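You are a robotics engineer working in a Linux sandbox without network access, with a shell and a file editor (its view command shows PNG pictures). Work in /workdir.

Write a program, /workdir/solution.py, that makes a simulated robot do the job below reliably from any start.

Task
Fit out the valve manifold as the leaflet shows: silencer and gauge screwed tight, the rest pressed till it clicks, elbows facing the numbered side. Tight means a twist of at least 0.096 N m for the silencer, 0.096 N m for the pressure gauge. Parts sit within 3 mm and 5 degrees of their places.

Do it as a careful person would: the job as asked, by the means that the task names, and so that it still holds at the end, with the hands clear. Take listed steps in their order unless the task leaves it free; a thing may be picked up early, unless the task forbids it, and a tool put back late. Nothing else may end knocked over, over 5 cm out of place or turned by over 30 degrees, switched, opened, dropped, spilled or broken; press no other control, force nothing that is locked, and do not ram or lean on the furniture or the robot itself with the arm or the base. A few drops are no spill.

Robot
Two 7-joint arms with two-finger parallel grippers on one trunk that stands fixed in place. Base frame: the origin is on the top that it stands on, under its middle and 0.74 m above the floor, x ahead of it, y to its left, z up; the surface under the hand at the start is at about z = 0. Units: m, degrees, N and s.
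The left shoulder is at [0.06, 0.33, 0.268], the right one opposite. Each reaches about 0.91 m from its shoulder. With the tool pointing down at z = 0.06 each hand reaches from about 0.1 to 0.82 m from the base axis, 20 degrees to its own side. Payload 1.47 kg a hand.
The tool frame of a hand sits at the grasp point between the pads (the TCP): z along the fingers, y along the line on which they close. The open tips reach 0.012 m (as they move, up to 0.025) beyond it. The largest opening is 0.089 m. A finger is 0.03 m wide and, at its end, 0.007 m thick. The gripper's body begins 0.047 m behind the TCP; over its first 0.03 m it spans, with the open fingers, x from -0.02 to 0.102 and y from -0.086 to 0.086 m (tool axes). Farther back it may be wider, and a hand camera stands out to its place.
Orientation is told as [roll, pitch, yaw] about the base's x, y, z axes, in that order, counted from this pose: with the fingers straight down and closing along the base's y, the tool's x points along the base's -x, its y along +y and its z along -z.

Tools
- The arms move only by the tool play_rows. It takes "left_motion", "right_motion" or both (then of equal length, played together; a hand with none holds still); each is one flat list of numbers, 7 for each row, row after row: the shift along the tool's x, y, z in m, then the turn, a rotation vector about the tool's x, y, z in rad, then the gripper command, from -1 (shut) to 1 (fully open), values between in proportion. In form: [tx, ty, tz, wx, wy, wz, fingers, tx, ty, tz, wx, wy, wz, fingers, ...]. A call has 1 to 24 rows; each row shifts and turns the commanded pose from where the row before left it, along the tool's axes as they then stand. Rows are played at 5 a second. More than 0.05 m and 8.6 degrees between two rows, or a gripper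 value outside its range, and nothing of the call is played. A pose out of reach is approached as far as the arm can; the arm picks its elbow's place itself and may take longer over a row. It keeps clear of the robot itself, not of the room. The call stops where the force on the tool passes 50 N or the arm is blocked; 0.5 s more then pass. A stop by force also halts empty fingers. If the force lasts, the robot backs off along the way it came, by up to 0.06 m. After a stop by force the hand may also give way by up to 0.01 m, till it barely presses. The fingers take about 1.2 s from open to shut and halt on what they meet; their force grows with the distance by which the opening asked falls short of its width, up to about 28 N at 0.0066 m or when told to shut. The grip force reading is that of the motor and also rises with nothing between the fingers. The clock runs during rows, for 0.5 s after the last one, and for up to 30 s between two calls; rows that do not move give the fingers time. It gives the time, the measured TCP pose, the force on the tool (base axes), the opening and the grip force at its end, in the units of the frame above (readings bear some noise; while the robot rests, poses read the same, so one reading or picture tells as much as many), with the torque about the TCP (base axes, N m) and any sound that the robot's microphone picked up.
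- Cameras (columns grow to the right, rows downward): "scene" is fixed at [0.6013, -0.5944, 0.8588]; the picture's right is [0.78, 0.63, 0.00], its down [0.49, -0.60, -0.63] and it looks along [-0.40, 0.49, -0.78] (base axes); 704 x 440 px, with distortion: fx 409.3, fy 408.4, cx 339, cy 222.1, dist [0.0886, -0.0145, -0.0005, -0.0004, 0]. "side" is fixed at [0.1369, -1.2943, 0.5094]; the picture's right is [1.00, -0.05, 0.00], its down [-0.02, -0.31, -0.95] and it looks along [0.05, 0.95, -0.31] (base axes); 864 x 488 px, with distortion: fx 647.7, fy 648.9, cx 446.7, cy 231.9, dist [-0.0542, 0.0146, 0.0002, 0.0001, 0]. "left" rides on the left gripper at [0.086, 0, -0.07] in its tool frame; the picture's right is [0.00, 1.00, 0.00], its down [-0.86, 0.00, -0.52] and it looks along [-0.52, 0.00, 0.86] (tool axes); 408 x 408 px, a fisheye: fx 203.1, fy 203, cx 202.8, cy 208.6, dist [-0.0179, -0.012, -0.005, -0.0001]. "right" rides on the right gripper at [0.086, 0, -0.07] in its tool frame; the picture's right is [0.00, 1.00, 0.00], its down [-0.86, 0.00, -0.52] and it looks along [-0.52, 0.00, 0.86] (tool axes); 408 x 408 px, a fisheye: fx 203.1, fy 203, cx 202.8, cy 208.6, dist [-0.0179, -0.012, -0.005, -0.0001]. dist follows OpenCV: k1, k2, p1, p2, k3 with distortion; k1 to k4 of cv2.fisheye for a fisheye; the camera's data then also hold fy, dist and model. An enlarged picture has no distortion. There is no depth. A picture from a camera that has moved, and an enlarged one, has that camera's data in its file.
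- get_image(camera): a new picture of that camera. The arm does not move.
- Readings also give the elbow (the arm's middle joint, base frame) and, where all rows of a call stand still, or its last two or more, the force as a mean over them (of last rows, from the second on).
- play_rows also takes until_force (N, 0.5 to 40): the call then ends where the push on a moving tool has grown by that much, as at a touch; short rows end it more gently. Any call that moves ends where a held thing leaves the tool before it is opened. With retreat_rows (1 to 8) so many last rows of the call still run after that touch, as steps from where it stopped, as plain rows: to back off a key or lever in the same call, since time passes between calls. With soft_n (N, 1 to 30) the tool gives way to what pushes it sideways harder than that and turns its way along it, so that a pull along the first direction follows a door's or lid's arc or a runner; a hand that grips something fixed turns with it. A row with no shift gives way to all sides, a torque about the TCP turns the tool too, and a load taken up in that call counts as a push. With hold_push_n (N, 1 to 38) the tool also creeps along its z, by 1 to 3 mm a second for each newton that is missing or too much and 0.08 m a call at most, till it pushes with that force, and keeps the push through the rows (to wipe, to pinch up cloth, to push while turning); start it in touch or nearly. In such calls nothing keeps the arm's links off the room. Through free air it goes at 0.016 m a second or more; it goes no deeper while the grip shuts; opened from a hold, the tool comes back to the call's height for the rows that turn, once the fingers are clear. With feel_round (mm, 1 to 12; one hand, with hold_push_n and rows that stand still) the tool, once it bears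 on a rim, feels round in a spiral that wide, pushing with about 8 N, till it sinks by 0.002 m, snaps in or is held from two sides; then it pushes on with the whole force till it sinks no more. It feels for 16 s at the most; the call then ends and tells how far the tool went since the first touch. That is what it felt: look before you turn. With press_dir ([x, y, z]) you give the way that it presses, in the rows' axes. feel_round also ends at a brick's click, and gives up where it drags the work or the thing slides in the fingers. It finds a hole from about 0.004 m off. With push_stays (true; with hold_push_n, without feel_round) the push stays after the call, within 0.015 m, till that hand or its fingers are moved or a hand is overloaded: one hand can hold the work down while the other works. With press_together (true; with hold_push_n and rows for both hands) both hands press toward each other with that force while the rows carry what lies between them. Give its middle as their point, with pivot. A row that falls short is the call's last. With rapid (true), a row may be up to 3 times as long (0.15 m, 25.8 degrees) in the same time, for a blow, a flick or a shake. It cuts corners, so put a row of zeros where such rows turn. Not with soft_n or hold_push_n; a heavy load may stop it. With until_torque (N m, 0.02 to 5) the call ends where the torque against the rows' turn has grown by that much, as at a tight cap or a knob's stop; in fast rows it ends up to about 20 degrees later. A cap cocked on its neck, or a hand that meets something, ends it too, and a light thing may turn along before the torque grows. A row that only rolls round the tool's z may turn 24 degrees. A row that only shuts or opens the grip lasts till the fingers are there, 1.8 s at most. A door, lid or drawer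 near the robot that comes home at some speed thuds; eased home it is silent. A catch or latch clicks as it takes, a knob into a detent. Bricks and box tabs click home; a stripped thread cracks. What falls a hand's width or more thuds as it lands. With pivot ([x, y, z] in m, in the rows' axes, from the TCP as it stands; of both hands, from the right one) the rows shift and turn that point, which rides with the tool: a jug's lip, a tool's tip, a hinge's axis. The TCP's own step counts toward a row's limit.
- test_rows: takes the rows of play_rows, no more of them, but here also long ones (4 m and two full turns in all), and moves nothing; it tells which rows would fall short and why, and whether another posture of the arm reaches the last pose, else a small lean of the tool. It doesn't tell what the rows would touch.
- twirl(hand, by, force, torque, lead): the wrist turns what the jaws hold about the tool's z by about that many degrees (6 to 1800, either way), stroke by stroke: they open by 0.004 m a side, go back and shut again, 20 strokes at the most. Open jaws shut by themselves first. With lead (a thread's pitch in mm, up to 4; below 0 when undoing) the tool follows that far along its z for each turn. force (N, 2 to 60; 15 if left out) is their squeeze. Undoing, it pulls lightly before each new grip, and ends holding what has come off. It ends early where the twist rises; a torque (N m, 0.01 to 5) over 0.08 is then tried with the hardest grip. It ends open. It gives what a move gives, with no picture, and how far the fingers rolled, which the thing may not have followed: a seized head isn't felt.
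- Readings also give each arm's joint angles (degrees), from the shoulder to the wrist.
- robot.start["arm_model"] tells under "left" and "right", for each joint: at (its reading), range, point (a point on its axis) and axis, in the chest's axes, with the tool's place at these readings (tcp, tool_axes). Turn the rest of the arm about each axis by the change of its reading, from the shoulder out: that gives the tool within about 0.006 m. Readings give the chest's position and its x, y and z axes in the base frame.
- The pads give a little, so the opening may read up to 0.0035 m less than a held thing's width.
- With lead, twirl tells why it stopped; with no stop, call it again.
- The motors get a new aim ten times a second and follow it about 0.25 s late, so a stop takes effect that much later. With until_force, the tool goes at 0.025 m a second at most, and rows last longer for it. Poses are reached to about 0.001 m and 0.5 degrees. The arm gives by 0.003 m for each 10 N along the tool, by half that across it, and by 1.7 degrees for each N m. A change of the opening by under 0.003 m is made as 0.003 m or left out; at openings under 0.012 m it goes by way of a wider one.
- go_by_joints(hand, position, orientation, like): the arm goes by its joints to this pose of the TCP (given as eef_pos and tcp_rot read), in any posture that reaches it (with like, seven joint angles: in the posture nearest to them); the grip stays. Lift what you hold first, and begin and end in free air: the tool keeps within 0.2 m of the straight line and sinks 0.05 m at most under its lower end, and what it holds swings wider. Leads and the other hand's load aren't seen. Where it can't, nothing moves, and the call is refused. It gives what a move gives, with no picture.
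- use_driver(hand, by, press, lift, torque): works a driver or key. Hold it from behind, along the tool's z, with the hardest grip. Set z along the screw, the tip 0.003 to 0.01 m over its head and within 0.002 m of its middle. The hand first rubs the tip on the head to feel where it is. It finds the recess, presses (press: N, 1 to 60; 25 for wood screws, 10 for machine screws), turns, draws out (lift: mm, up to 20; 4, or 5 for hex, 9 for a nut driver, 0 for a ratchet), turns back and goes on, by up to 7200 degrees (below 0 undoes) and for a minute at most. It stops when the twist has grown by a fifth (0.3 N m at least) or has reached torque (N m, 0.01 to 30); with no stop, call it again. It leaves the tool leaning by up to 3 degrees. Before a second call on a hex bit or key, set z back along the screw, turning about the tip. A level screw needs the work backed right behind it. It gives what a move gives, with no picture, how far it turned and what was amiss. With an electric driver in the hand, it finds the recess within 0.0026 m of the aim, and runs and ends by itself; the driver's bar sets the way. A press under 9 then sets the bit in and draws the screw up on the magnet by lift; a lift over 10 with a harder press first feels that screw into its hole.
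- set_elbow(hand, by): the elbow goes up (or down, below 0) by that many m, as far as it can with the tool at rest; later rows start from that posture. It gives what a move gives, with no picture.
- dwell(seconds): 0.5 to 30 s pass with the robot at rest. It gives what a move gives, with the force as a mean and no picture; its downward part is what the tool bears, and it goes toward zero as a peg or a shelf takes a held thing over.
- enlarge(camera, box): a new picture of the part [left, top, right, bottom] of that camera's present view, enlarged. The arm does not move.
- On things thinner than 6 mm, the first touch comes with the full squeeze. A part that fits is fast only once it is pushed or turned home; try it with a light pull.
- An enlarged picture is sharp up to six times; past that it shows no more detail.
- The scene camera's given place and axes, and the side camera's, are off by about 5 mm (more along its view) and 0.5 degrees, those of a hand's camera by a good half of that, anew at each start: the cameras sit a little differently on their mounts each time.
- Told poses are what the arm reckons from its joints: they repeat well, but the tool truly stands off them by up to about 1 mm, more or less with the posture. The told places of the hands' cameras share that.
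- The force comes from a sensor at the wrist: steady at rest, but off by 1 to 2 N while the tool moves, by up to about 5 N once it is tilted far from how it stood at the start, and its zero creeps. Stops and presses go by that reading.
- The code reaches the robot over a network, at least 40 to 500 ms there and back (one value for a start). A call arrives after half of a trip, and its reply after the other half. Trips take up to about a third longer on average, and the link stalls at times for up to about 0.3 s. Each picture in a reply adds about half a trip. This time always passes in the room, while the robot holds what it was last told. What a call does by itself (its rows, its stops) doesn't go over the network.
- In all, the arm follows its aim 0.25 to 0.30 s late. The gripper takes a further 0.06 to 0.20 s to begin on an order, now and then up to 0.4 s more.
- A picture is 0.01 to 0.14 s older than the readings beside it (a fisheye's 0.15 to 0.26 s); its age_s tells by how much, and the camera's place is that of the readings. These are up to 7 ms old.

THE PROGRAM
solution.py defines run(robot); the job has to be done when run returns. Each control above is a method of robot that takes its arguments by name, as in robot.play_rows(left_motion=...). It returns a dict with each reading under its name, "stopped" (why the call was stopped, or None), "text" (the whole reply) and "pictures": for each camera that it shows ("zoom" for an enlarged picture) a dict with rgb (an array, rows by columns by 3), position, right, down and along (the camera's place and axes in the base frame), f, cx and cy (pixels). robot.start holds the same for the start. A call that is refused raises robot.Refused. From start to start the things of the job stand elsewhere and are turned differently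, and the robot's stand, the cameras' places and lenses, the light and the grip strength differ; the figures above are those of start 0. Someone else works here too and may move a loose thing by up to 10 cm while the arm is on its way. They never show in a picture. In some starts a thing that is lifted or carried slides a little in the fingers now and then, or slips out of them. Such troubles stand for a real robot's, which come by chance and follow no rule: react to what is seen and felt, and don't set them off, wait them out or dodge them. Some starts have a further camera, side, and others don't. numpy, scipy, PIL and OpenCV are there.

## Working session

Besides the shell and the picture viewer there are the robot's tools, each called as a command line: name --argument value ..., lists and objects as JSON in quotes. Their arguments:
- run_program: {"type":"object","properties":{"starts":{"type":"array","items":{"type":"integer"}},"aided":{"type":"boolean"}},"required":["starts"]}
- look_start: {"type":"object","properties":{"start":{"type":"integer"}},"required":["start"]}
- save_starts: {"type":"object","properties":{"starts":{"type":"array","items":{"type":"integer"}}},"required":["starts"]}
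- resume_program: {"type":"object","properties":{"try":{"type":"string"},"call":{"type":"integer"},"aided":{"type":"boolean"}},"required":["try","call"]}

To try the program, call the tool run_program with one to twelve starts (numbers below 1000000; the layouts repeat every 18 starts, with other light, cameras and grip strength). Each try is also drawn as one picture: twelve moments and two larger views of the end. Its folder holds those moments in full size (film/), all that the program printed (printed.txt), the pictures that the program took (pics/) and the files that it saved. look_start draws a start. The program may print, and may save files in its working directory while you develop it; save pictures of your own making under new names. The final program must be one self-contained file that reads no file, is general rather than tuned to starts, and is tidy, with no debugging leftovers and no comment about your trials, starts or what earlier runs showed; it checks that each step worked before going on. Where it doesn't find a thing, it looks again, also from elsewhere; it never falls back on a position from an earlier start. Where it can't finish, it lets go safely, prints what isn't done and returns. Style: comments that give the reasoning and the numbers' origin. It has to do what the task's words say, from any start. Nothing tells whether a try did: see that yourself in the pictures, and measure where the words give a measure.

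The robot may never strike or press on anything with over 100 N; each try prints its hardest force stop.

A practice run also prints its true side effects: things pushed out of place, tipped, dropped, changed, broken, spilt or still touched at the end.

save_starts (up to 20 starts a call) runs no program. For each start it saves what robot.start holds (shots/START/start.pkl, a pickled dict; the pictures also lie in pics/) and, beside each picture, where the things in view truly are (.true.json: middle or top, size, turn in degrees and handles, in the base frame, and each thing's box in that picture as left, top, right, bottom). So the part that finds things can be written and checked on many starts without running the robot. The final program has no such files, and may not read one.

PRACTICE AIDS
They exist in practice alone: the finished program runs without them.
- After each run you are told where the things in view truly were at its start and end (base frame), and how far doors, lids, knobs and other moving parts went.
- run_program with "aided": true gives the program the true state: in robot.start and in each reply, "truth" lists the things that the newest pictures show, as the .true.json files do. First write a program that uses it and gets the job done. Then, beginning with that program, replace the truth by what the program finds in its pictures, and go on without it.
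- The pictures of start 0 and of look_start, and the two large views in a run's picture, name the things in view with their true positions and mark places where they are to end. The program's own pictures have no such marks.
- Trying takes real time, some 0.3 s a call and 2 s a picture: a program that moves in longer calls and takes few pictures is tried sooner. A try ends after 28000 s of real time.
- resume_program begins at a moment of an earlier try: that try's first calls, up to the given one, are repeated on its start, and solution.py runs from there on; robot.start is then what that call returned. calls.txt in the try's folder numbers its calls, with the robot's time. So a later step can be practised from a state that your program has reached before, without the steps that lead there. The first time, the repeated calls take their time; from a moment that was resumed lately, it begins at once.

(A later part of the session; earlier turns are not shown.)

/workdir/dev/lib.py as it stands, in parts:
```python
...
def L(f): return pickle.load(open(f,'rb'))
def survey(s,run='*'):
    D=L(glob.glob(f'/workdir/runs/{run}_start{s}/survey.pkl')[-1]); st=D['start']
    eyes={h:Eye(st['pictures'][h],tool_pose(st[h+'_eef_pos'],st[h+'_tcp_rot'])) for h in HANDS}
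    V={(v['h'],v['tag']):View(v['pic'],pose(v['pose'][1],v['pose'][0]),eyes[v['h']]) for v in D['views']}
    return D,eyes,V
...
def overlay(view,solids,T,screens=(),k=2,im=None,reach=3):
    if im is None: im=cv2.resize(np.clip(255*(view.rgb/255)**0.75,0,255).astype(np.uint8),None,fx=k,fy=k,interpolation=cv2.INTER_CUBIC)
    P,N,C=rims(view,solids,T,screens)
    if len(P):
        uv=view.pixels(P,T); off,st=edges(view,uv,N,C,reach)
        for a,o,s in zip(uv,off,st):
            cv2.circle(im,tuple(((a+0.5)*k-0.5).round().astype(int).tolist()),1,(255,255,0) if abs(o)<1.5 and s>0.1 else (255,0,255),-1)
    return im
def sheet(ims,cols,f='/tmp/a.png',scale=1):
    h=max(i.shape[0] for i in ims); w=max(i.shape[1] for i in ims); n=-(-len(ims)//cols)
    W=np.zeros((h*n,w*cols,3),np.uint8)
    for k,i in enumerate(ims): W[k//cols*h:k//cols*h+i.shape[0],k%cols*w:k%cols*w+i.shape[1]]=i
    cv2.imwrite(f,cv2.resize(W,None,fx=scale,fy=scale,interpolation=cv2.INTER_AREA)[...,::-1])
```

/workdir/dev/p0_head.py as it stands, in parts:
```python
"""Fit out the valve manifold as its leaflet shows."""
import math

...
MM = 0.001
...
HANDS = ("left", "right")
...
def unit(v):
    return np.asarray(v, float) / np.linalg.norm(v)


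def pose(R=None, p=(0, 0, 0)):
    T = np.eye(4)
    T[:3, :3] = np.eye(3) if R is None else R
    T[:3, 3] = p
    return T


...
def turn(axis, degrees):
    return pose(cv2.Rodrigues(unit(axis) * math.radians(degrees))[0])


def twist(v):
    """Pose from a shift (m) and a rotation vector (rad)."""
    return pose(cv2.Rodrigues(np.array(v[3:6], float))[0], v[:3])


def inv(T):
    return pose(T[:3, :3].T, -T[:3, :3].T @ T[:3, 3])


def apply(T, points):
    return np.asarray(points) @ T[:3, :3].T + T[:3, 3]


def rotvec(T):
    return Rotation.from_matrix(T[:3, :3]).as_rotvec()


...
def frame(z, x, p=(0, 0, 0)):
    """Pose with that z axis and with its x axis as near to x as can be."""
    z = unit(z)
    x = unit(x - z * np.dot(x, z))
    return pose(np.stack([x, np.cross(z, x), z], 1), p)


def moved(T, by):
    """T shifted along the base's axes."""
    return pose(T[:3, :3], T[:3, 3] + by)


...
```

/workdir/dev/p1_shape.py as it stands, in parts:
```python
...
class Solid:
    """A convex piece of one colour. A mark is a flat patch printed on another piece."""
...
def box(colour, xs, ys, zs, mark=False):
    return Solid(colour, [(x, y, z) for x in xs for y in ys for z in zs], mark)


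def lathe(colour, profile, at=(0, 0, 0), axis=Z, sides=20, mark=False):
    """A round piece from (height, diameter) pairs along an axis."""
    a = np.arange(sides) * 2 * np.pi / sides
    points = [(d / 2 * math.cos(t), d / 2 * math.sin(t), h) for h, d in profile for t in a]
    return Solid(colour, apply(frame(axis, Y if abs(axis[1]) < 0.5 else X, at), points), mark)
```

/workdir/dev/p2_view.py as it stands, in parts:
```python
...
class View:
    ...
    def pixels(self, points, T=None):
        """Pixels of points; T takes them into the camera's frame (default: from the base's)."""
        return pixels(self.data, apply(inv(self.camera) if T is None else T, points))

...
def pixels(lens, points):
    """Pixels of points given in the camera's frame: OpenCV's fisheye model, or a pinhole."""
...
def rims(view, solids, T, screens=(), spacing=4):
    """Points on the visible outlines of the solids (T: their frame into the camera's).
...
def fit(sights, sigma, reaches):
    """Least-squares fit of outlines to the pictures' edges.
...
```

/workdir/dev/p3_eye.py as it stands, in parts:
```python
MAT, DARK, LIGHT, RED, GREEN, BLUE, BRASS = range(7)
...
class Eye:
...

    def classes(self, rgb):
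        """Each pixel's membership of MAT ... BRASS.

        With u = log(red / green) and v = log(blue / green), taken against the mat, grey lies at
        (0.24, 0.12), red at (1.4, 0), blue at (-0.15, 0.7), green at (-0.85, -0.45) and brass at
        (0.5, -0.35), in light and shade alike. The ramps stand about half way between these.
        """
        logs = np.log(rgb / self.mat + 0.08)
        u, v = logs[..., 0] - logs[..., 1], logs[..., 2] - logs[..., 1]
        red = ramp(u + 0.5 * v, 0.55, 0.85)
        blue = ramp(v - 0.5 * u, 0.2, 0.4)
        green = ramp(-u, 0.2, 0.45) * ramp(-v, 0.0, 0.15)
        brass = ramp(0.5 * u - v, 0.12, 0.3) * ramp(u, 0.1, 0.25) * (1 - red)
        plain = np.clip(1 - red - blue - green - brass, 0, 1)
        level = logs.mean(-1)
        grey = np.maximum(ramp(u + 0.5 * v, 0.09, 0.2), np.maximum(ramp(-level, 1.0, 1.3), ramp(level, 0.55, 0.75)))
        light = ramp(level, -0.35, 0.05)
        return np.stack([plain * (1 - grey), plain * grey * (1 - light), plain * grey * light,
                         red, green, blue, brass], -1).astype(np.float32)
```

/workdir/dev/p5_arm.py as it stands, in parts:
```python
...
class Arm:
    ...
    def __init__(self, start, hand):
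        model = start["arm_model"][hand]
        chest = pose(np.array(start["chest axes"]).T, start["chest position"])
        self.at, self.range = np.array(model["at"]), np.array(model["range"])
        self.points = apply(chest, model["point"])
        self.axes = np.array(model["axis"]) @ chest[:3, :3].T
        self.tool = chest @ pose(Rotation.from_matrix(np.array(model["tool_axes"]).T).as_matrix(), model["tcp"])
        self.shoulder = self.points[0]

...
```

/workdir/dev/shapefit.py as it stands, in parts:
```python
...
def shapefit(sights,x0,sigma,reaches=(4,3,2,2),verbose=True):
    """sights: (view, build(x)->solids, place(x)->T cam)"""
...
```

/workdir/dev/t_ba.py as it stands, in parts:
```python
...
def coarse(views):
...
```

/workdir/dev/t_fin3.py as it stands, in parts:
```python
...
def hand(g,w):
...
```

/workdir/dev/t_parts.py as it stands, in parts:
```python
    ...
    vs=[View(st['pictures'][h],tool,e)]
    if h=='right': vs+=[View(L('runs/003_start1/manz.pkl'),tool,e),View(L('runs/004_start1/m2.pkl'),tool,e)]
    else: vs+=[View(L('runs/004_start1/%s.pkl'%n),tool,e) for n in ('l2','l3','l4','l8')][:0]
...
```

run_program --starts '[46,47,48,50,51]' --aided true

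```text
start 46: the program ran to its end; ended at 13 s after 13 calls; force stops 0; side effects: none; picture: runs/012_start46/film.png
truly, at the start (base frame, m): solenoid valve middle [0.464, 0.15, 0.01], turned 113.0 degrees; solenoid valve middle [0.451, 0.339, 0.01], turned -136.0 degrees; solenoid valve middle [0.305, 0.511, 0.01], turned 165.0 degrees; blanking plate middle [0.152, 0.522, 0.009], turned -52.0 degrees; solenoid valve middle [0.428, 0.443, 0.01], turned 95.0 degrees; elbow fitting middle [0.494, -0.263, 0.007], turned 86.0 degrees; elbow fitting middle [0.374, -0.397, 0.007], turned 79.0 degrees; elbow fitting middle [0.13, -0.242, 0.007], turned -179.0 degrees; elbow fitting middle [0.461, -0.06, 0.007], turned 82.0 degrees; port stopper middle [0.131, -0.091, 0.007], turned 179.0 degrees; pressure gauge middle [0.416, -0.231, 0.02], turned 93.0 degrees; silencer middle [0.214, 0.023, 0.008], turned 41.0 degrees; leaflet middle [0.669, 0.17, 0.133], turned -90.0 degrees
truly, at the end (base frame, m): solenoid valve middle [0.464, 0.15, 0.01], turned 113.0 degrees; solenoid valve middle [0.451, 0.339, 0.01], turned -136.0 degrees; solenoid valve middle [0.305, 0.511, 0.01], turned 165.0 degrees; blanking plate middle [0.152, 0.522, 0.009], turned -52.0 degrees; solenoid valve middle [0.428, 0.443, 0.01], turned 95.0 degrees; elbow fitting middle [0.494, -0.263, 0.007], turned 86.0 degrees; elbow fitting middle [0.374, -0.397, 0.007], turned 79.0 degrees; elbow fitting middle [0.13, -0.242, 0.007], turned -179.0 degrees; elbow fitting middle [0.461, -0.06, 0.007], turned 82.0 degrees; port stopper middle [0.131, -0.091, 0.007], turned 179.0 degrees; pressure gauge middle [0.416, -0.231, 0.02], turned 93.0 degrees; silencer middle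 [0.214, 0.023, 0.008], turned 41.0 degrees; leaflet middle [0.669, 0.17, 0.133], turned -90.0 degrees
left [  22.5  -36.5  -60.1  117.5  -31.2   83.9 -118.1] [ -23.1  -16.1  -28.5  119.5   -8.    75.  -138.6] [ -55.  -14.    0.  119.   -0.   75. -145.] 1.5 [ 0.2 -0.1 -0.2] None
right [  -9.5  -18.7  -39.9  119.3  -12.3   75.5 -135. ] [ -28.9  -15.2  -23.4  119.4   -6.2   74.6 -140.2] [ -55.  -14.    0.  120.   -0.   74. -146.] 1.4 [0.8 0.4 0.3] None
[ -5.8 -48.5  23.2 140.5  16.9  85.9 -81.2] [-11.6 -50.9  26.6 140.3  19.8  87.6 -85.1] 12.2

start 47: the program ran to its end; ended at 20 s after 14 calls; force stops 0; side effects: none; picture: runs/012_start47/film.png
truly, at the start (base frame, m): solenoid valve middle [0.389, 0.127, 0.01], turned -109.0 degrees; solenoid valve middle [0.383, -0.135, 0.01], turned -160.0 degrees; solenoid valve middle [0.268, 0.17, 0.01], turned -22.0 degrees; blanking plate middle [0.155, 0.208, 0.009], turned -81.0 degrees; solenoid valve middle [0.386, 0.272, 0.01], turned -147.0 degrees; elbow fitting middle [0.183, -0.611, 0.007], turned -102.0 degrees; elbow fitting middle [0.386, -0.577, 0.007], turned -161.0 degrees; elbow fitting middle [0.189, -0.447, 0.007], turned -171.0 degrees; elbow fitting middle [0.105, -0.171, 0.007], turned 1.0 degrees; port stopper middle [0.38, -0.33, 0.007], turned 160.0 degrees; pressure gauge middle [0.199, -0.337, 0.02], turned -165.0 degrees; silencer middle [0.153, -0.277, 0.008], turned 53.0 degrees; leaflet middle [0.641, -0.091, 0.133], turned -86.0 degrees
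truly, at the end (base frame, m): solenoid valve middle [0.389, 0.127, 0.01], turned -109.0 degrees; solenoid valve middle [0.383, -0.135, 0.01], turned -160.0 degrees; solenoid valve middle [0.268, 0.17, 0.01], turned -22.0 degrees; blanking plate middle [0.155, 0.208, 0.009], turned -81.0 degrees; solenoid valve middle [0.386, 0.272, 0.01], turned -147.0 degrees; elbow fitting middle [0.183, -0.611, 0.007], turned -102.0 degrees; elbow fitting middle [0.386, -0.577, 0.007], turned -161.0 degrees; elbow fitting middle [0.189, -0.447, 0.007], turned -171.0 degrees; elbow fitting middle [0.105, -0.171, 0.007], turned 1.0 degrees; port stopper middle [0.38, -0.33, 0.007], turned 160.0 degrees; pressure gauge middle [0.199, -0.337, 0.02], turned -165.0 degrees; silencer middle [0.153, -0.277, 0.008], turned 53.0 degrees; leaflet middle [0.641, -0.091, 0.133], turned -86.0 degrees
left [ -14.2  -18.   -36.1  119.7  -10.7   75.1 -136.4] [ -46.5  -14.2   -8.2  119.9   -1.9   74.1 -144.2] [ -56.  -14.    0.  120.    0.   74. -146.] 1.6 [ 0.1  0.  -0.4] None
right [ -31.5  -15.   -21.3  119.6   -5.7   74.5 -140.6] [ -31.5  -15.   -21.3  119.6   -5.7   74.6 -140.6] [ -56.  -14.    0.  120.   -0.   74. -146.] 1.7 [0. 0. 0.] None
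[-24.9 -56.   33.3 139.2  26.8  91.7 -93.8] [-12.9 -51.4  27.2 140.3  20.7  87.5 -85.9] 17.5

start 48: the program ran to its end; ended at 15 s after 14 calls; force stops 0; side effects: none; picture: runs/012_start48/film.png
truly, at the start (base frame, m): solenoid valve middle [0.406, 0.44, 0.01], turned 108.0 degrees; solenoid valve middle [0.113, 0.433, 0.01], turned -154.0 degrees; solenoid valve middle [0.383, 0.126, 0.01], turned -132.0 degrees; blanking plate middle [0.304, 0.437, 0.009], turned 41.0 degrees; solenoid valve middle [0.356, 0.61, 0.01], turned -43.0 degrees; elbow fitting middle [0.087, -0.192, 0.007], turned 48.0 degrees; elbow fitting middle [0.114, -0.058, 0.007], turned -36.0 degrees; elbow fitting middle [0.169, -0.344, 0.007], turned -130.0 degrees; elbow fitting middle [0.134, 0.036, 0.007], turned 68.0 degrees; port stopper middle [0.435, -0.28, 0.007], turned -85.0 degrees; pressure gauge middle [0.388, 0.031, 0.02], turned 154.0 degrees; silencer middle [0.4, -0.076, 0.008], turned -88.0 degrees; leaflet middle [0.567, 0.041, 0.133], turned -91.0 degrees
truly, at the end (base frame, m): solenoid valve middle [0.406, 0.44, 0.01], turned 108.0 degrees; solenoid valve middle [0.113, 0.433, 0.01], turned -154.0 degrees; solenoid valve middle [0.383, 0.126, 0.01], turned -132.0 degrees; blanking plate middle [0.304, 0.437, 0.009], turned 41.0 degrees; solenoid valve middle [0.356, 0.61, 0.01], turned -43.0 degrees; elbow fitting middle [0.087, -0.192, 0.007], turned 48.0 degrees; elbow fitting middle [0.114, -0.058, 0.007], turned -36.0 degrees; elbow fitting middle [0.169, -0.344, 0.007], turned -130.0 degrees; elbow fitting middle [0.134, 0.036, 0.007], turned 68.0 degrees; port stopper middle [0.435, -0.28, 0.007], turned -85.0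 degrees; pressure gauge middle [0.388, 0.031, 0.02], turned 154.0 degrees; silencer middle [0.4, -0.076, 0.008], turned -88.0 degrees; leaflet middle [0.567, 0.041, 0.133], turned -91.0 degrees
left [ -31.1  -15.1  -21.7  119.8   -5.7   74.4 -140.7] [ -31.2  -15.1  -21.6  119.7   -5.7   74.5 -140.5] [ -56.  -14.    0.  120.    0.   74. -146.] 1.0 [0.2 0.  0.5] None
right [ -10.2  -18.7  -39.3  119.4  -12.2   75.6 -135. ] [ -33.4  -14.9  -19.6  119.6   -5.2   74.5 -141.2] [ -56.  -14.    0.  120.   -0.   74. -146.] 1.3 [0. 0. 0.] None
[-13.5 -51.5  27.4 140.3  20.9  87.8 -86.3] [-13.5 -51.2  27.3 140.1  20.8  87.8 -86.2] 14.5

start 50: the program ran to its end; ended at 16 s after 13 calls; force stops 0; side effects: none; picture: runs/012_start50/film.png
truly, at the start (base frame, m): solenoid valve middle [0.289, 0.441, 0.01], turned -103.0 degrees; solenoid valve middle [0.356, 0.13, 0.01], turned -56.0 degrees; solenoid valve middle [0.408, 0.525, 0.01], turned -120.0 degrees; blanking plate middle [0.193, 0.317, 0.009], turned -2.0 degrees; solenoid valve middle [0.117, 0.553, 0.01], turned -162.0 degrees; elbow fitting middle [0.159, 0.057, 0.007], turned 103.0 degrees; elbow fitting middle [0.253, -0.126, 0.009], turned -106.0 degrees; elbow fitting middle [0.156, -0.289, 0.007], turned 9.0 degrees; elbow fitting middle [0.465, -0.064, 0.007], turned 176.0 degrees; port stopper middle [0.309, -0.427, 0.007], turned -105.0 degrees; pressure gauge middle [0.33, 0.02, 0.02], turned -73.0 degrees; silencer middle [0.36, -0.244, 0.008], turned -111.0 degrees; leaflet middle [0.565, 0.216, 0.133], turned -80.0 degrees; supply carton middle [0.675, -0.43, 0.05], turned -94.0 degrees
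truly, at the end (base frame, m): solenoid valve middle [0.289, 0.441, 0.01], turned -103.0 degrees; solenoid valve middle [0.356, 0.13, 0.01], turned -56.0 degrees; solenoid valve middle [0.408, 0.525, 0.01], turned -120.0 degrees; blanking plate middle [0.193, 0.317, 0.009], turned -2.0 degrees; solenoid valve middle [0.117, 0.553, 0.01], turned -162.0 degrees; elbow fitting middle [0.159, 0.057, 0.007], turned 103.0 degrees; elbow fitting middle [0.253, -0.126, 0.009], turned -106.0 degrees; elbow fitting middle [0.156, -0.289, 0.007], turned 9.0 degrees; elbow fitting middle [0.465, -0.064, 0.007], turned 176.0 degrees; port stopper middle [0.309, -0.427, 0.007], turned -105.0 degrees; pressure gauge middle [0.33, 0.02, 0.02], turned -73.0 degrees; silencer middle [0.36, -0.244, 0.008], turned -111.0 degrees; leaflet middle [0.565, 0.216, 0.133], turned -80.0 degrees
left [  23.6  -38.1  -60.5  117.8  -32.6   84.2 -117.1] [ -15.   -17.6  -35.4  119.6  -10.4   75.1 -136.6] [ -56.  -14.    0.  120.    0.   74. -146.] 1.8 [ 0.4 -0.4  0.5] None
right [   3.6  -23.5  -49.9  119.   -18.1   77.3 -129.9] [ -53.6  -13.9   -1.9  119.7   -0.4   74.4 -145.5] [ -56.  -14.    0.  120.    0.   74. -146.] 2.5 [ 0.   0.2 -0.4] None
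[  0.6 -47.   18.8 140.9  13.6  84.5 -77.6] [-31.  -59.8  35.9 138.8  30.2  94.7 -98.2] 13.6

start 51: the program ran to its end; ended at 15 s after 14 calls; force stops 0; side effects: none; picture: runs/012_start51/film.png
truly, at the start (base frame, m): solenoid valve middle [0.359, 0.246, 0.01], turned 33.0 degrees; solenoid valve middle [0.395, -0.14, 0.01], turned -18.0 degrees; solenoid valve middle [0.283, 0.128, 0.01], turned -68.0 degrees; blanking plate middle [0.24, 0.015, 0.009], turned 89.0 degrees; solenoid valve middle [0.495, 0.052, 0.01], turned -67.0 degrees; elbow fitting middle [0.306, -0.727, 0.007], turned 67.0 degrees; elbow fitting middle [0.339, -0.295, 0.007], turned 159.0 degrees; elbow fitting middle [0.054, -0.507, 0.007], turned -175.0 degrees; elbow fitting middle [0.19, -0.42, 0.014], turned 166.0 degrees; port stopper middle [0.146, -0.593, 0.007], turned -109.0 degrees; pressure gauge middle [0.367, -0.471, 0.016], turned 178.0 degrees; silencer middle [0.374, -0.408, 0.008], turned -165.0 degrees; leaflet middle [0.607, -0.313, 0.133], turned -98.0 degrees
truly, at the end (base frame, m): solenoid valve middle [0.359, 0.246, 0.01], turned 33.0 degrees; solenoid valve middle [0.395, -0.14, 0.01], turned -18.0 degrees; solenoid valve middle [0.283, 0.128, 0.01], turned -68.0 degrees; blanking plate middle [0.24, 0.015, 0.009], turned 89.0 degrees; solenoid valve middle [0.495, 0.052, 0.01], turned -67.0 degrees; elbow fitting middle [0.306, -0.727, 0.007], turned 67.0 degrees; elbow fitting middle [0.339, -0.295, 0.007], turned 159.0 degrees; elbow fitting middle [0.054, -0.507, 0.007], turned -175.0 degrees; elbow fitting middle [0.19, -0.42, 0.014], turned 166.0 degrees; port stopper middle [0.146, -0.593, 0.007], turned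 -109.0 degrees; pressure gauge middle [0.367, -0.471, 0.016], turned 178.0 degrees; silencer middle [0.374, -0.408, 0.008], turned -165.0 degrees; leaflet middle [0.607, -0.313, 0.133], turned -98.0 degrees
left [  -7.4  -19.4  -41.5  119.1  -13.2   76.  -134.1] [ -24.   -15.9  -27.8  119.4   -7.7   74.9 -138.9] [ -55.  -14.    0.  120.   -0.   74. -146.] 1.2 [ 0.  -0.1 -0.2] None
right [ -35.   -14.9  -18.3  119.7   -4.6   74.4 -141.5] [ -35.   -14.9  -18.3  119.7   -4.6   74.4 -141.5] [ -56.  -14.    0.  120.    0.   74. -146.] 1.0 [ 0.  -0.1  0. ] None
[ -7.1 -48.8  23.7 140.3  17.6  86.2 -82.2] [-16.7 -52.7  29.  140.2  22.8  88.9 -88.5] 14.6
```

```bash
cd /workdir; cat > /tmp/t.py <<'E'
exec(open('/workdir/dev/lib.py').read())
D,eyes,V=survey(53)
sheet([np.clip(255*(V[h,t].rgb/255)**0.8,0,255).astype(np.uint8) for h in HANDS for t in ('s0','s1','s2','fingers')],4,scale=1.15)
E
python3 /tmp/t.py
```

```text
(no output)
```

View /tmp/a.png

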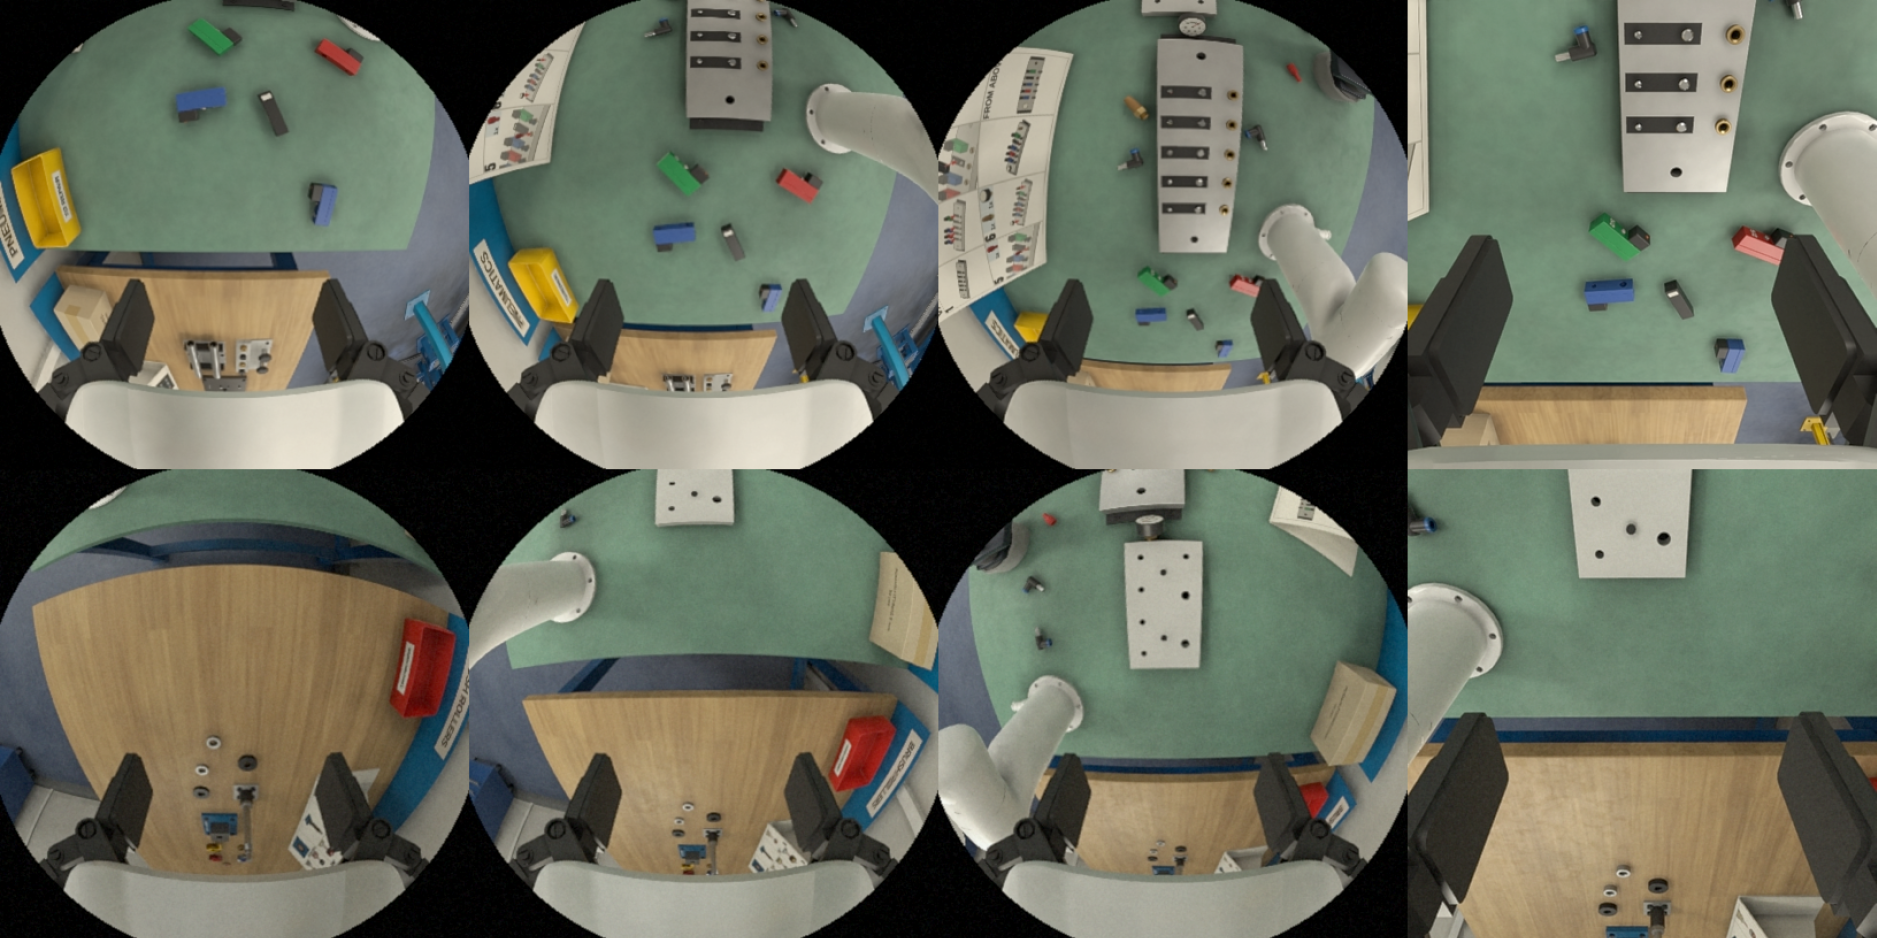

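```bash
cd /workdir; cat > /tmp/t.py <<'E'
exec(open('/workdir/dev/lib.py').read())
ims=[]
def cam(p): return pose(Rotation.from_matrix(np.stack([p[k] for k in ('right','down','along')],1)).as_matrix(),p['position'])
def plane(p,C,fn,us,vs,k=2.4):
    U,W=np.meshgrid(us,vs); P=apply(inv(C),fn(U,W))
    if p.get('model')=='fisheye' or 'dist' not in p: uv=pixels(p,P)
    else: uv=cv2.projectPoints(P.reshape(-1,3),np.zeros(3),np.zeros(3),np.array([[p['f'],0,p['cx']],[0,p['fy'],p['cy']],[0,0,1]]),np.array(p['dist']))[0].reshape(*U.shape,2)
    im=cv2.remap(np.clip(255*(p['rgb']/255.)**0.6,0,255).astype(np.uint8),uv[...,0].astype(np.float32),uv[...,1].astype(np.float32),cv2.INTER_CUBIC)
    for i,u in enumerate(us):
        if abs(u*20-round(u*20))<1e-4: im[::4,i]=(255,255,0); cv2.putText(im,'%d'%round(u*1000),(i,12),0,.4,(255,0,0))
    for i,u in enumerate(vs):
        if abs(u*20-round(u*20))<1e-4: im[i,::4]=(255,255,0); cv2.putText(im,'%d'%round(u*1000),(0,i),0,.4,(255,0,0))
    return im
r=0.0005
st=L('shots/11/start.pkl'); p=st['pictures']['side']
ims.append(plane(p,cam(p),lambda u,v:np.stack([u,0*u,v],-1),np.arange(-.12,.16,r),np.arange(.38,-.05,-r)))
st=L('shots/15/start.pkl'); p=st['pictures']['scene']
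ims.append(plane(p,cam(p),lambda u,v:np.stack([u*.707,u*.707,v],-1),np.arange(-.14,.14,r),np.arange(.38,-.05,-r)))
p=L('runs/004_start1/m4.pkl')
p=L('runs/004_start1/m1.pkl') if p.get('model')!='fisheye' else p
p=L('runs/004_start1/m2.pkl')
ims.append(plane(p,cam(p),lambda u,v:np.stack([0*u,u,v],-1),np.arange(-.14,.14,r),np.arange(.38,-.05,-r)))
sheet(ims,3)
E
python3 /tmp/t.py
```

```text
(no output)
```

View /tmp/a.png

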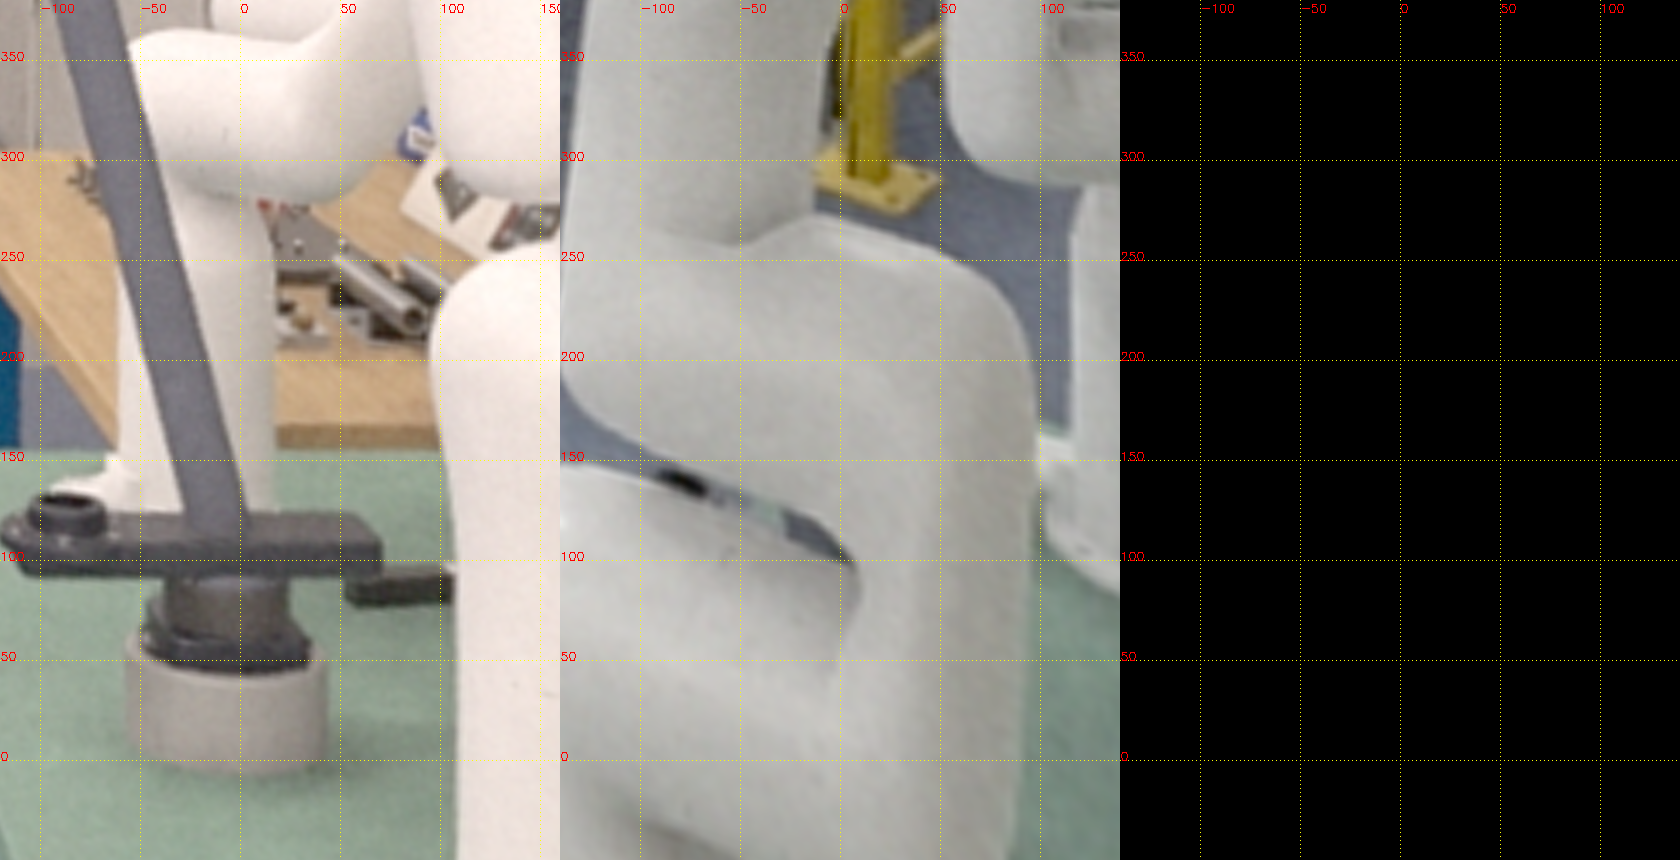

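```bash
cd /workdir; cat > dev/p4_parts.py <<'E'
# ---------------------------------------------------------------- the gripper

WIDEST = 0.0888


def tips(width):
    """How far the fingertips reach beyond the TCP: they ride on links 55 mm long."""
    return math.sqrt(0.055 ** 2 - (width / 2 - 0.0089) ** 2) - 0.030


def hand_outline(width):
    """What a camera sees of a gripper: the pads, the fingers and the edge of its body."""
    def slab(side, half, inner, outer, end, radius):
        arc = [(half - radius + radius * math.cos(a), end - radius + radius * math.sin(a))
               for a in np.radians([0, 30, 60, 90])] + [(half, -37)]
        return Solid(DARK, [(s * x, side * (width / 2 / MM + y), tips(width) / MM + z)
                            for x, z in arc for s in (-1, 1) for y in (inner, outer)])

    return [slab(side, *size) for side in (-1, 1)
            for size in ((14.6, -0.2, 1.8, -0.95, 2.7), (16, 1.3, 6.2, 0, 3.9), (16, 1.3, 7.4, -9.2, 0.5))] \
        + [box(LIGHT, (5, 24.7), (-24, 24), (-76, -46.5))]


def hand_boxes(width):
    """Boxes (mm, tool frame) that hold the fingers, and those that hold the rest of the hand."""
    w, t = width / 2 / MM, tips(width) / MM
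    fingers = [((-16, 16), sorted((side * w, side * (w + thick))), (t - top, t - bottom))
               for side in (-1, 1) for thick, bottom, top in ((6.5, 0, 9), (13, 9, 25), (21, 25, 45))]
    links = 53 + 0.8 * w
    return fingers, [((-20, 20), (-links, links), (-77, t - 45)),
                     ((-28, 28), (-52, 52), (-77, -46)),
                     ((-38, 38), (-52, 52), (-150, -77)),
                     ((20, 102), (-22, 22), (-90, -54)),    # the camera on its stalk
                     ((-56, -30), (-25, 25), (-120, -78)),  # the connector
                     ((-48, 48), (-48, 48), (-280, -150))]  # the wrist


def hand_solids(width):
    return [box(DARK, *sides) for sides in sum(hand_boxes(width), [])]


@functools.lru_cache(maxsize=None)
def hand_cloud(millimetres, margin):
    """Points all over the hand at that opening, with the fingers widened by the margin (mm)."""
    def skin(sides, grow, spacing):
        axes = [np.linspace(a - g, b + g, int((b - a + 2 * g) / spacing) + 2) for (a, b), g in zip(sides, grow)]
        grid = np.stack(np.meshgrid(*axes), -1).reshape(-1, 3)
        return grid[((grid == grid.min(0)) | (grid == grid.max(0))).sum(1) >= 1]

    fingers, rest = hand_boxes(millimetres * MM)
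    return np.vstack([skin(sides, (margin, margin, 0), 5) for sides in fingers]
                     + [skin(sides, [margin + 3] * 3, 20) for sides in rest]) * MM


# ---------------------------------------------------------------- the parts

class Kind:
    """A sort of part. Its frame: z up and x toward the back as it is fitted, origin underneath.

    rests: the directions in that frame that can point down, the usual ones first.
    give: where along z the hand holds it that picks it off its side, and its width across x there.
    take: x and z of the fingertips of the hand that fits it, and its width across y there.
    """

    def __init__(self, name, solids, rests, give, take, round_=False, thread=False):
        self.name, self.solids, self.rests = name, solids, [unit(rest) for rest in rests]
        self.give, self.take = give and np.array(give) * MM, np.array(take) * MM
        self.round, self.thread = round_, thread
        self.points = np.vstack([solid.points for solid in solids])
        self.middle = (self.points.min(0) + self.points.max(0)) / 2
        self.height = self.points[:, 2].max()

    def resting(self, down, yaw, at):
        """Its pose with that direction down and its middle over a point of the ground."""
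        T = turn(Z, yaw) @ inv(frame(-down, X if abs(down[0]) < 0.9 else Z))
        return moved(T, at - apply(T, self.middle) * (1, 1, 0) + Z * (self.points @ down).max())


def valve(name, colour):
    return Kind(name, [box(colour, (-36, 36), (-10, 10), (0, 28)), box(DARK, (9.2, 35.8), (-9.7, 9.7), (28, 46))],
                [Y, -Y, -Z, (-18, 0, 45), X, -X], give=(13, 72), take=(-8, 9, 20))


# All sizes are in mm, measured on close-ups from the hands' cameras.
BLUE_VALVE, RED_VALVE, GREEN_VALVE = valve("blue valve", BLUE), valve("red valve", RED), valve("green valve", GREEN)
PLATE = Kind("blanking plate",
             [box(DARK, (-36, 36), (-10, 10), (0, 18)), box(LIGHT, (24, 31.3), (-7.2, 7.2), (18, 18.1), mark=True)],
             [-Z, Y, -Y, Z], give=(6, 72), take=(0, 4, 20))
ELBOW = Kind("elbow",
             [lathe(LIGHT, [(0, 6.6), (0.7, 7.6), (16, 7.6)]), lathe(DARK, [(16, 13.5), (40, 13.5), (42, 9.6)]),
              lathe(DARK, [(0, 12.6), (18, 12.6)], (0, 0, 33.6), -X),
              lathe(BLUE, [(18, 14.1), (22, 14.1)], (0, 0, 33.6), -X)],
             [Y, -Y], give=(-2, 8), take=(-4, 19.5, 13.5))
STOPPER = Kind("stopper",
               [lathe(RED, [(0, 6.8), (0.6, 7.8), (16, 7.8)]),
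                lathe(RED, [(16, 11.8), (17.5, 14.8), (32.5, 14.8), (34, 11.8)])],
               [Y, Z], give=(-2, 8), take=(0, 19.5, 14.8), round_=True)
SILENCER = Kind("silencer",
                [lathe(BRASS, [(0, 11), (1, 12.4), (8, 12.4)]), lathe(BRASS, [(8, 19.4), (16.3, 19.4)], sides=6),
                 lathe(BRASS, [(16.3, 16), (30, 16), (43.8, 11.9)])],
                [Y, -Z, Z], give=(1, 18.5), take=(0, 20, 16), round_=True, thread=True)
GAUGE = Kind("gauge",
             [lathe(BRASS, [(0, 11), (1, 12.4), (8, 12.4)]), lathe(BRASS, [(8, 16), (19, 16)]),
              lathe(DARK, [(19, 39.6), (39.3, 39.6)], sides=32), lathe(LIGHT, [(39.3, 36), (39.4, 36)], mark=True)],
             [-Z, (0, 0.8, -0.6), Y, Z], give=None, take=(0, 22, 40), round_=True, thread=True)

# The manifold's frame lies in the middle of its top, with the numbered side toward -x.
MANIFOLD_TOP = 0.032
STATION = {number: 45 * (3 - number) for number in range(1, 6)}  # y, from the left to the right
MANIFOLD = [box(LIGHT, (-60, 60), (-175, 175), (-32, 0))] \
    + [box(DARK, (-14.8, 54.8), (y - 9.4, y + 9.4), (0, 0.3), mark=True) for y in STATION.values()] \
    + [lathe(BRASS, [(0, 16), (7, 16)], (-45, y, 0)) for y in STATION.values()] \
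    + [lathe(DARK, [(0, 13), (0.1, 13)], (0, y, 0), mark=True) for y in (-148, 148)]
PEGS = [lathe(LIGHT, [(0, across), (6, across), (8.3, across - 3)], (x, y, 0), mark=True)
        for y in STATION.values() for x, across in ((-2, 10), (42, 6))]
FLANGES = [box(DARK, (-50, 50), sorted((175 * side, 192 * side)), (-32, -27)) for side in (-1, 1)] \
    + [lathe(DARK, [(-27, 9), (-23, 9)], (x, 184 * side, 0)) for side in (-1, 1) for x in (-35, 35)]
HOLDER = [box(LIGHT, (-25, 85), (-433, -233), (-32, -12))]  # the block bolted down beside it

# The leaflet's steps in their order, each with the part's place (mm) in the manifold's frame.
STEPS = [(kind, (20, STATION[number], 0), f"at station {number}") for kind, number in
         ((BLUE_VALVE, 1), (RED_VALVE, 2), (BLUE_VALVE, 3), (GREEN_VALVE, 5), (PLATE, 4))] \
    + [(kind, (-45, STATION[number], -9), f"in port {number}") for kind, number in
       ((ELBOW, 1), (ELBOW, 2), (ELBOW, 3), (ELBOW, 5), (STOPPER, 4))] \
    + [(SILENCER, (0, -148, -8), "in the right-hand hole"), (GAUGE, (0, 148, -8), "in the left-hand hole")]


E
sed -i 's/^import math$/import functools\nimport math/' dev/p0_head.py
cat > /tmp/t.py <<'E'
exec(open('/workdir/dev/shapefit.py').read())
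exec(open('/workdir/dev/t_ba.py').read().split('\n',1)[1].split("if __name__")[0])
np.set_printoptions(suppress=True,linewidth=150)
def calib(eyes,V):
    for h,e in eyes.items():
        vs=[v for (hh,t),v in V.items() if hh==h and t=='fingers']
        y,sh=fit([(v,hand_outline(0.0888),lambda x: inv(twist(x)@e.mount),[]) for v in vs],[.004]*3+[.005]*3,[14,10,6,3,2,2])
        e.mount=twist(y)@e.mount; print(h,(e.mount[:3,3]*1000).round(1),round(sh,2),end=' ')
ims=[]
for s in (46,47,48,50,51,53):
    D,eyes,V=survey(s); calib(eyes,V)
    vs=[v for (h,t),v in V.items() if t[0]=='s']
    M=coarse(vs)
    x,sh=fit([(v,MANIFOLD,lambda x,v=v:inv(v.camera)@M@twist(x),[]) for v in vs],[.01,.01,.0005,.002,.002,.03],[6,4,2,2]); M=M@twist(x)
    b=functools.lru_cache(100)(lambda g:[box(LIGHT,g[0:2],g[2:4],(-32,g[4])),box(LIGHT,(-60,60),(-175,175),(-32,0))]+[box(DARK,(-g[5],g[5]),sorted((175*s,g[6]*s)),(-32,g[7])) for s in (-1,1)])
    ok=[v for v in vs if len(rims(v,b((-25,85,-433,-233,-12,50,192,-27)),inv(v.camera)@M)[0])>10]
    g,sd=shapefit([(v,lambda x:b(tuple(x)),lambda x,v=v:inv(v.camera)@M) for v in ok],[-25,85,-433,-233,-12,50,192,-27],[5,5,5,5,2,5,5,2],(6,4,2,2),False)
    print((M[:3,3]*1000).round(1),np.degrees(rotvec(M)).round(2),round(sh,2),g.round(1))
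E
python3 /tmp/t.py
```

```text
left [ 89.8  -2.8 -72.6] 0.67 right [ 88.4   0.  -68.9] 0.71 [301.  130.6  31.8] [-0.01  0.    0.09] 0.85 [ -28.    84.1 -434.4 -234.8  -10.2   41.3  194.9  -23.7]
left [ 89.4   2.3 -73.6] 0.34 right [ 87.8   3.4 -74.4] 0.72 [ 248.1 -119.2   31.9] [-0.01  0.   -0.4 ] 0.8 [ -25.1   86.1 -431.7 -232.8  -10.8   56.   191.6  -28.9]
left [ 86.3  -2.1 -69.2] 0.72 right [ 87.1  -0.2 -69.3] 0.66 [251.4 179.8  31.9] [-0.02  0.   -0.06] 0.84 [ -27.    83.9 -433.1 -235.2   -8.5   56.3  194.4  -25.2]
left [ 88.8   0.2 -72.4] 0.64 right [ 86.5  -0.2 -68.1] 0.74 [250.7  81.3  31.8] [ 0.    0.   -0.34] 0.83 [ -26.2   85.1 -434.6 -238.   -10.    56.1  193.9  -25.1]
left [ 84.3  -2.3 -67.4] 0.71 right [ 87.7   4.1 -73.5] 0.67 [ 248.8 -220.1   31.7] [ 0.01  0.   -0.05] 0.86 [ -26.2   85.3 -433.8 -234.1  -11.3   48.2  194.7  -25.4]
left [ 86.5  -0.2 -70.4] 0.7 right [ 85.3  -0.3 -69.9] 0.31 [251.  178.7  31.8] [-0.02  0.   -0.09] 0.85 [ -27.2   85.6 -432.  -230.2  -10.1   55.8  194.2  -24.7]
```

```bash
cd /workdir; python3 - <<'E'
s=open('dev/p4_parts.py').read()
s=s.replace("FLANGES = [box(DARK, (-50, 50), sorted((175 * side, 192 * side)), (-32, -27))","FLANGES = [box(DARK, (-56, 56), sorted((175 * side, 194 * side)), (-32, -26))")
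s=s.replace("[(-27, 9), (-23, 9)], (x, 184 * side, 0)","[(-26, 9), (-22, 9)], (x, 185 * side, 0)").replace("for x in (-35, 35)]","for x in (-40, 40)]")
s=s.replace("HOLDER = [box(LIGHT, (-25, 85), (-433, -233), (-32, -12))]","HOLDER = [box(LIGHT, (-26.5, 85), (-433, -233), (-32, -10))]")
open('dev/p4_parts.py','w').write(s)
E
cat >> dev/p3_eye.py <<'E'
E
python3 - <<'E'
s=open('/workdir/dev/p3_eye.py').read().rstrip('\n')
s=s.replace('''    def classes(self, rgb):''','''    def calibrate(self, view, width):
        """The camera sits some 3 mm and 0.3 degrees off its given place: the fingers show where."""
        outline, tries = hand_outline(width), []
        for guess in ((0, 0, 0), (0, 3, 0), (0, -3, 0), (2, 0, 3), (-2, 0, -3), (-2, 0, 3), (2, 0, -3)):
            first = moved(self.mount, np.array(guess) * MM)
            x, share = fit([(view, outline, lambda x: inv(twist(x) @ first), [])],
                           [0.004] * 3 + [0.005] * 3, (14, 10, 6, 3, 2, 2))
            tries.append((share, twist(x) @ first))
        share, self.mount = max(tries, key=lambda t: t[0])
        return share

    def classes(self, rgb):''')
open('/workdir/dev/p3_eye.py','w').write(s+'\n\n\n')
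E
cat > /tmp/t.py <<'E'
exec(open('/workdir/dev/lib.py').read())
ims=[]
for s in (46,47,48,50,51,53):
    D,eyes,V=survey(s)
    for h,e in eyes.items():
        t=time.time(); v=V[h,'fingers']; sh=e.calibrate(v,0.0888); print(s,h,(e.mount[:3,3]*1000).round(1),round(sh,2),round(time.time()-t,1))
        if (s,h) in ((47,'left'),(53,'right')): ims.append(overlay(v,hand_outline(0.0888),inv(e.mount)))
sheet(ims,2)
E
python3 /tmp/t.py
```

```text
46 left [ 89.8  -2.8 -72.6] 0.68 0.2
46 right [ 88.4   0.  -68.9] 0.71 0.2
47 left [ 89.7   2.2 -75.4] 0.63 0.2
47 right [ 87.8   3.4 -74.4] 0.72 0.2
48 left [ 86.3  -2.1 -69.2] 0.72 0.2
48 right [ 87.1  -0.2 -69.3] 0.67 0.2
50 left [ 88.9   0.2 -72.4] 0.65 0.2
50 right [ 86.4  -0.3 -68.1] 0.76 0.2
51 left [ 84.3  -2.3 -67.4] 0.71 0.2
51 right [ 87.7   4.1 -73.5] 0.67 0.2
53 left [ 86.5  -0.2 -70.4] 0.7 0.2
53 right [ 85.4  -0.3 -66. ] 0.72 0.2
```

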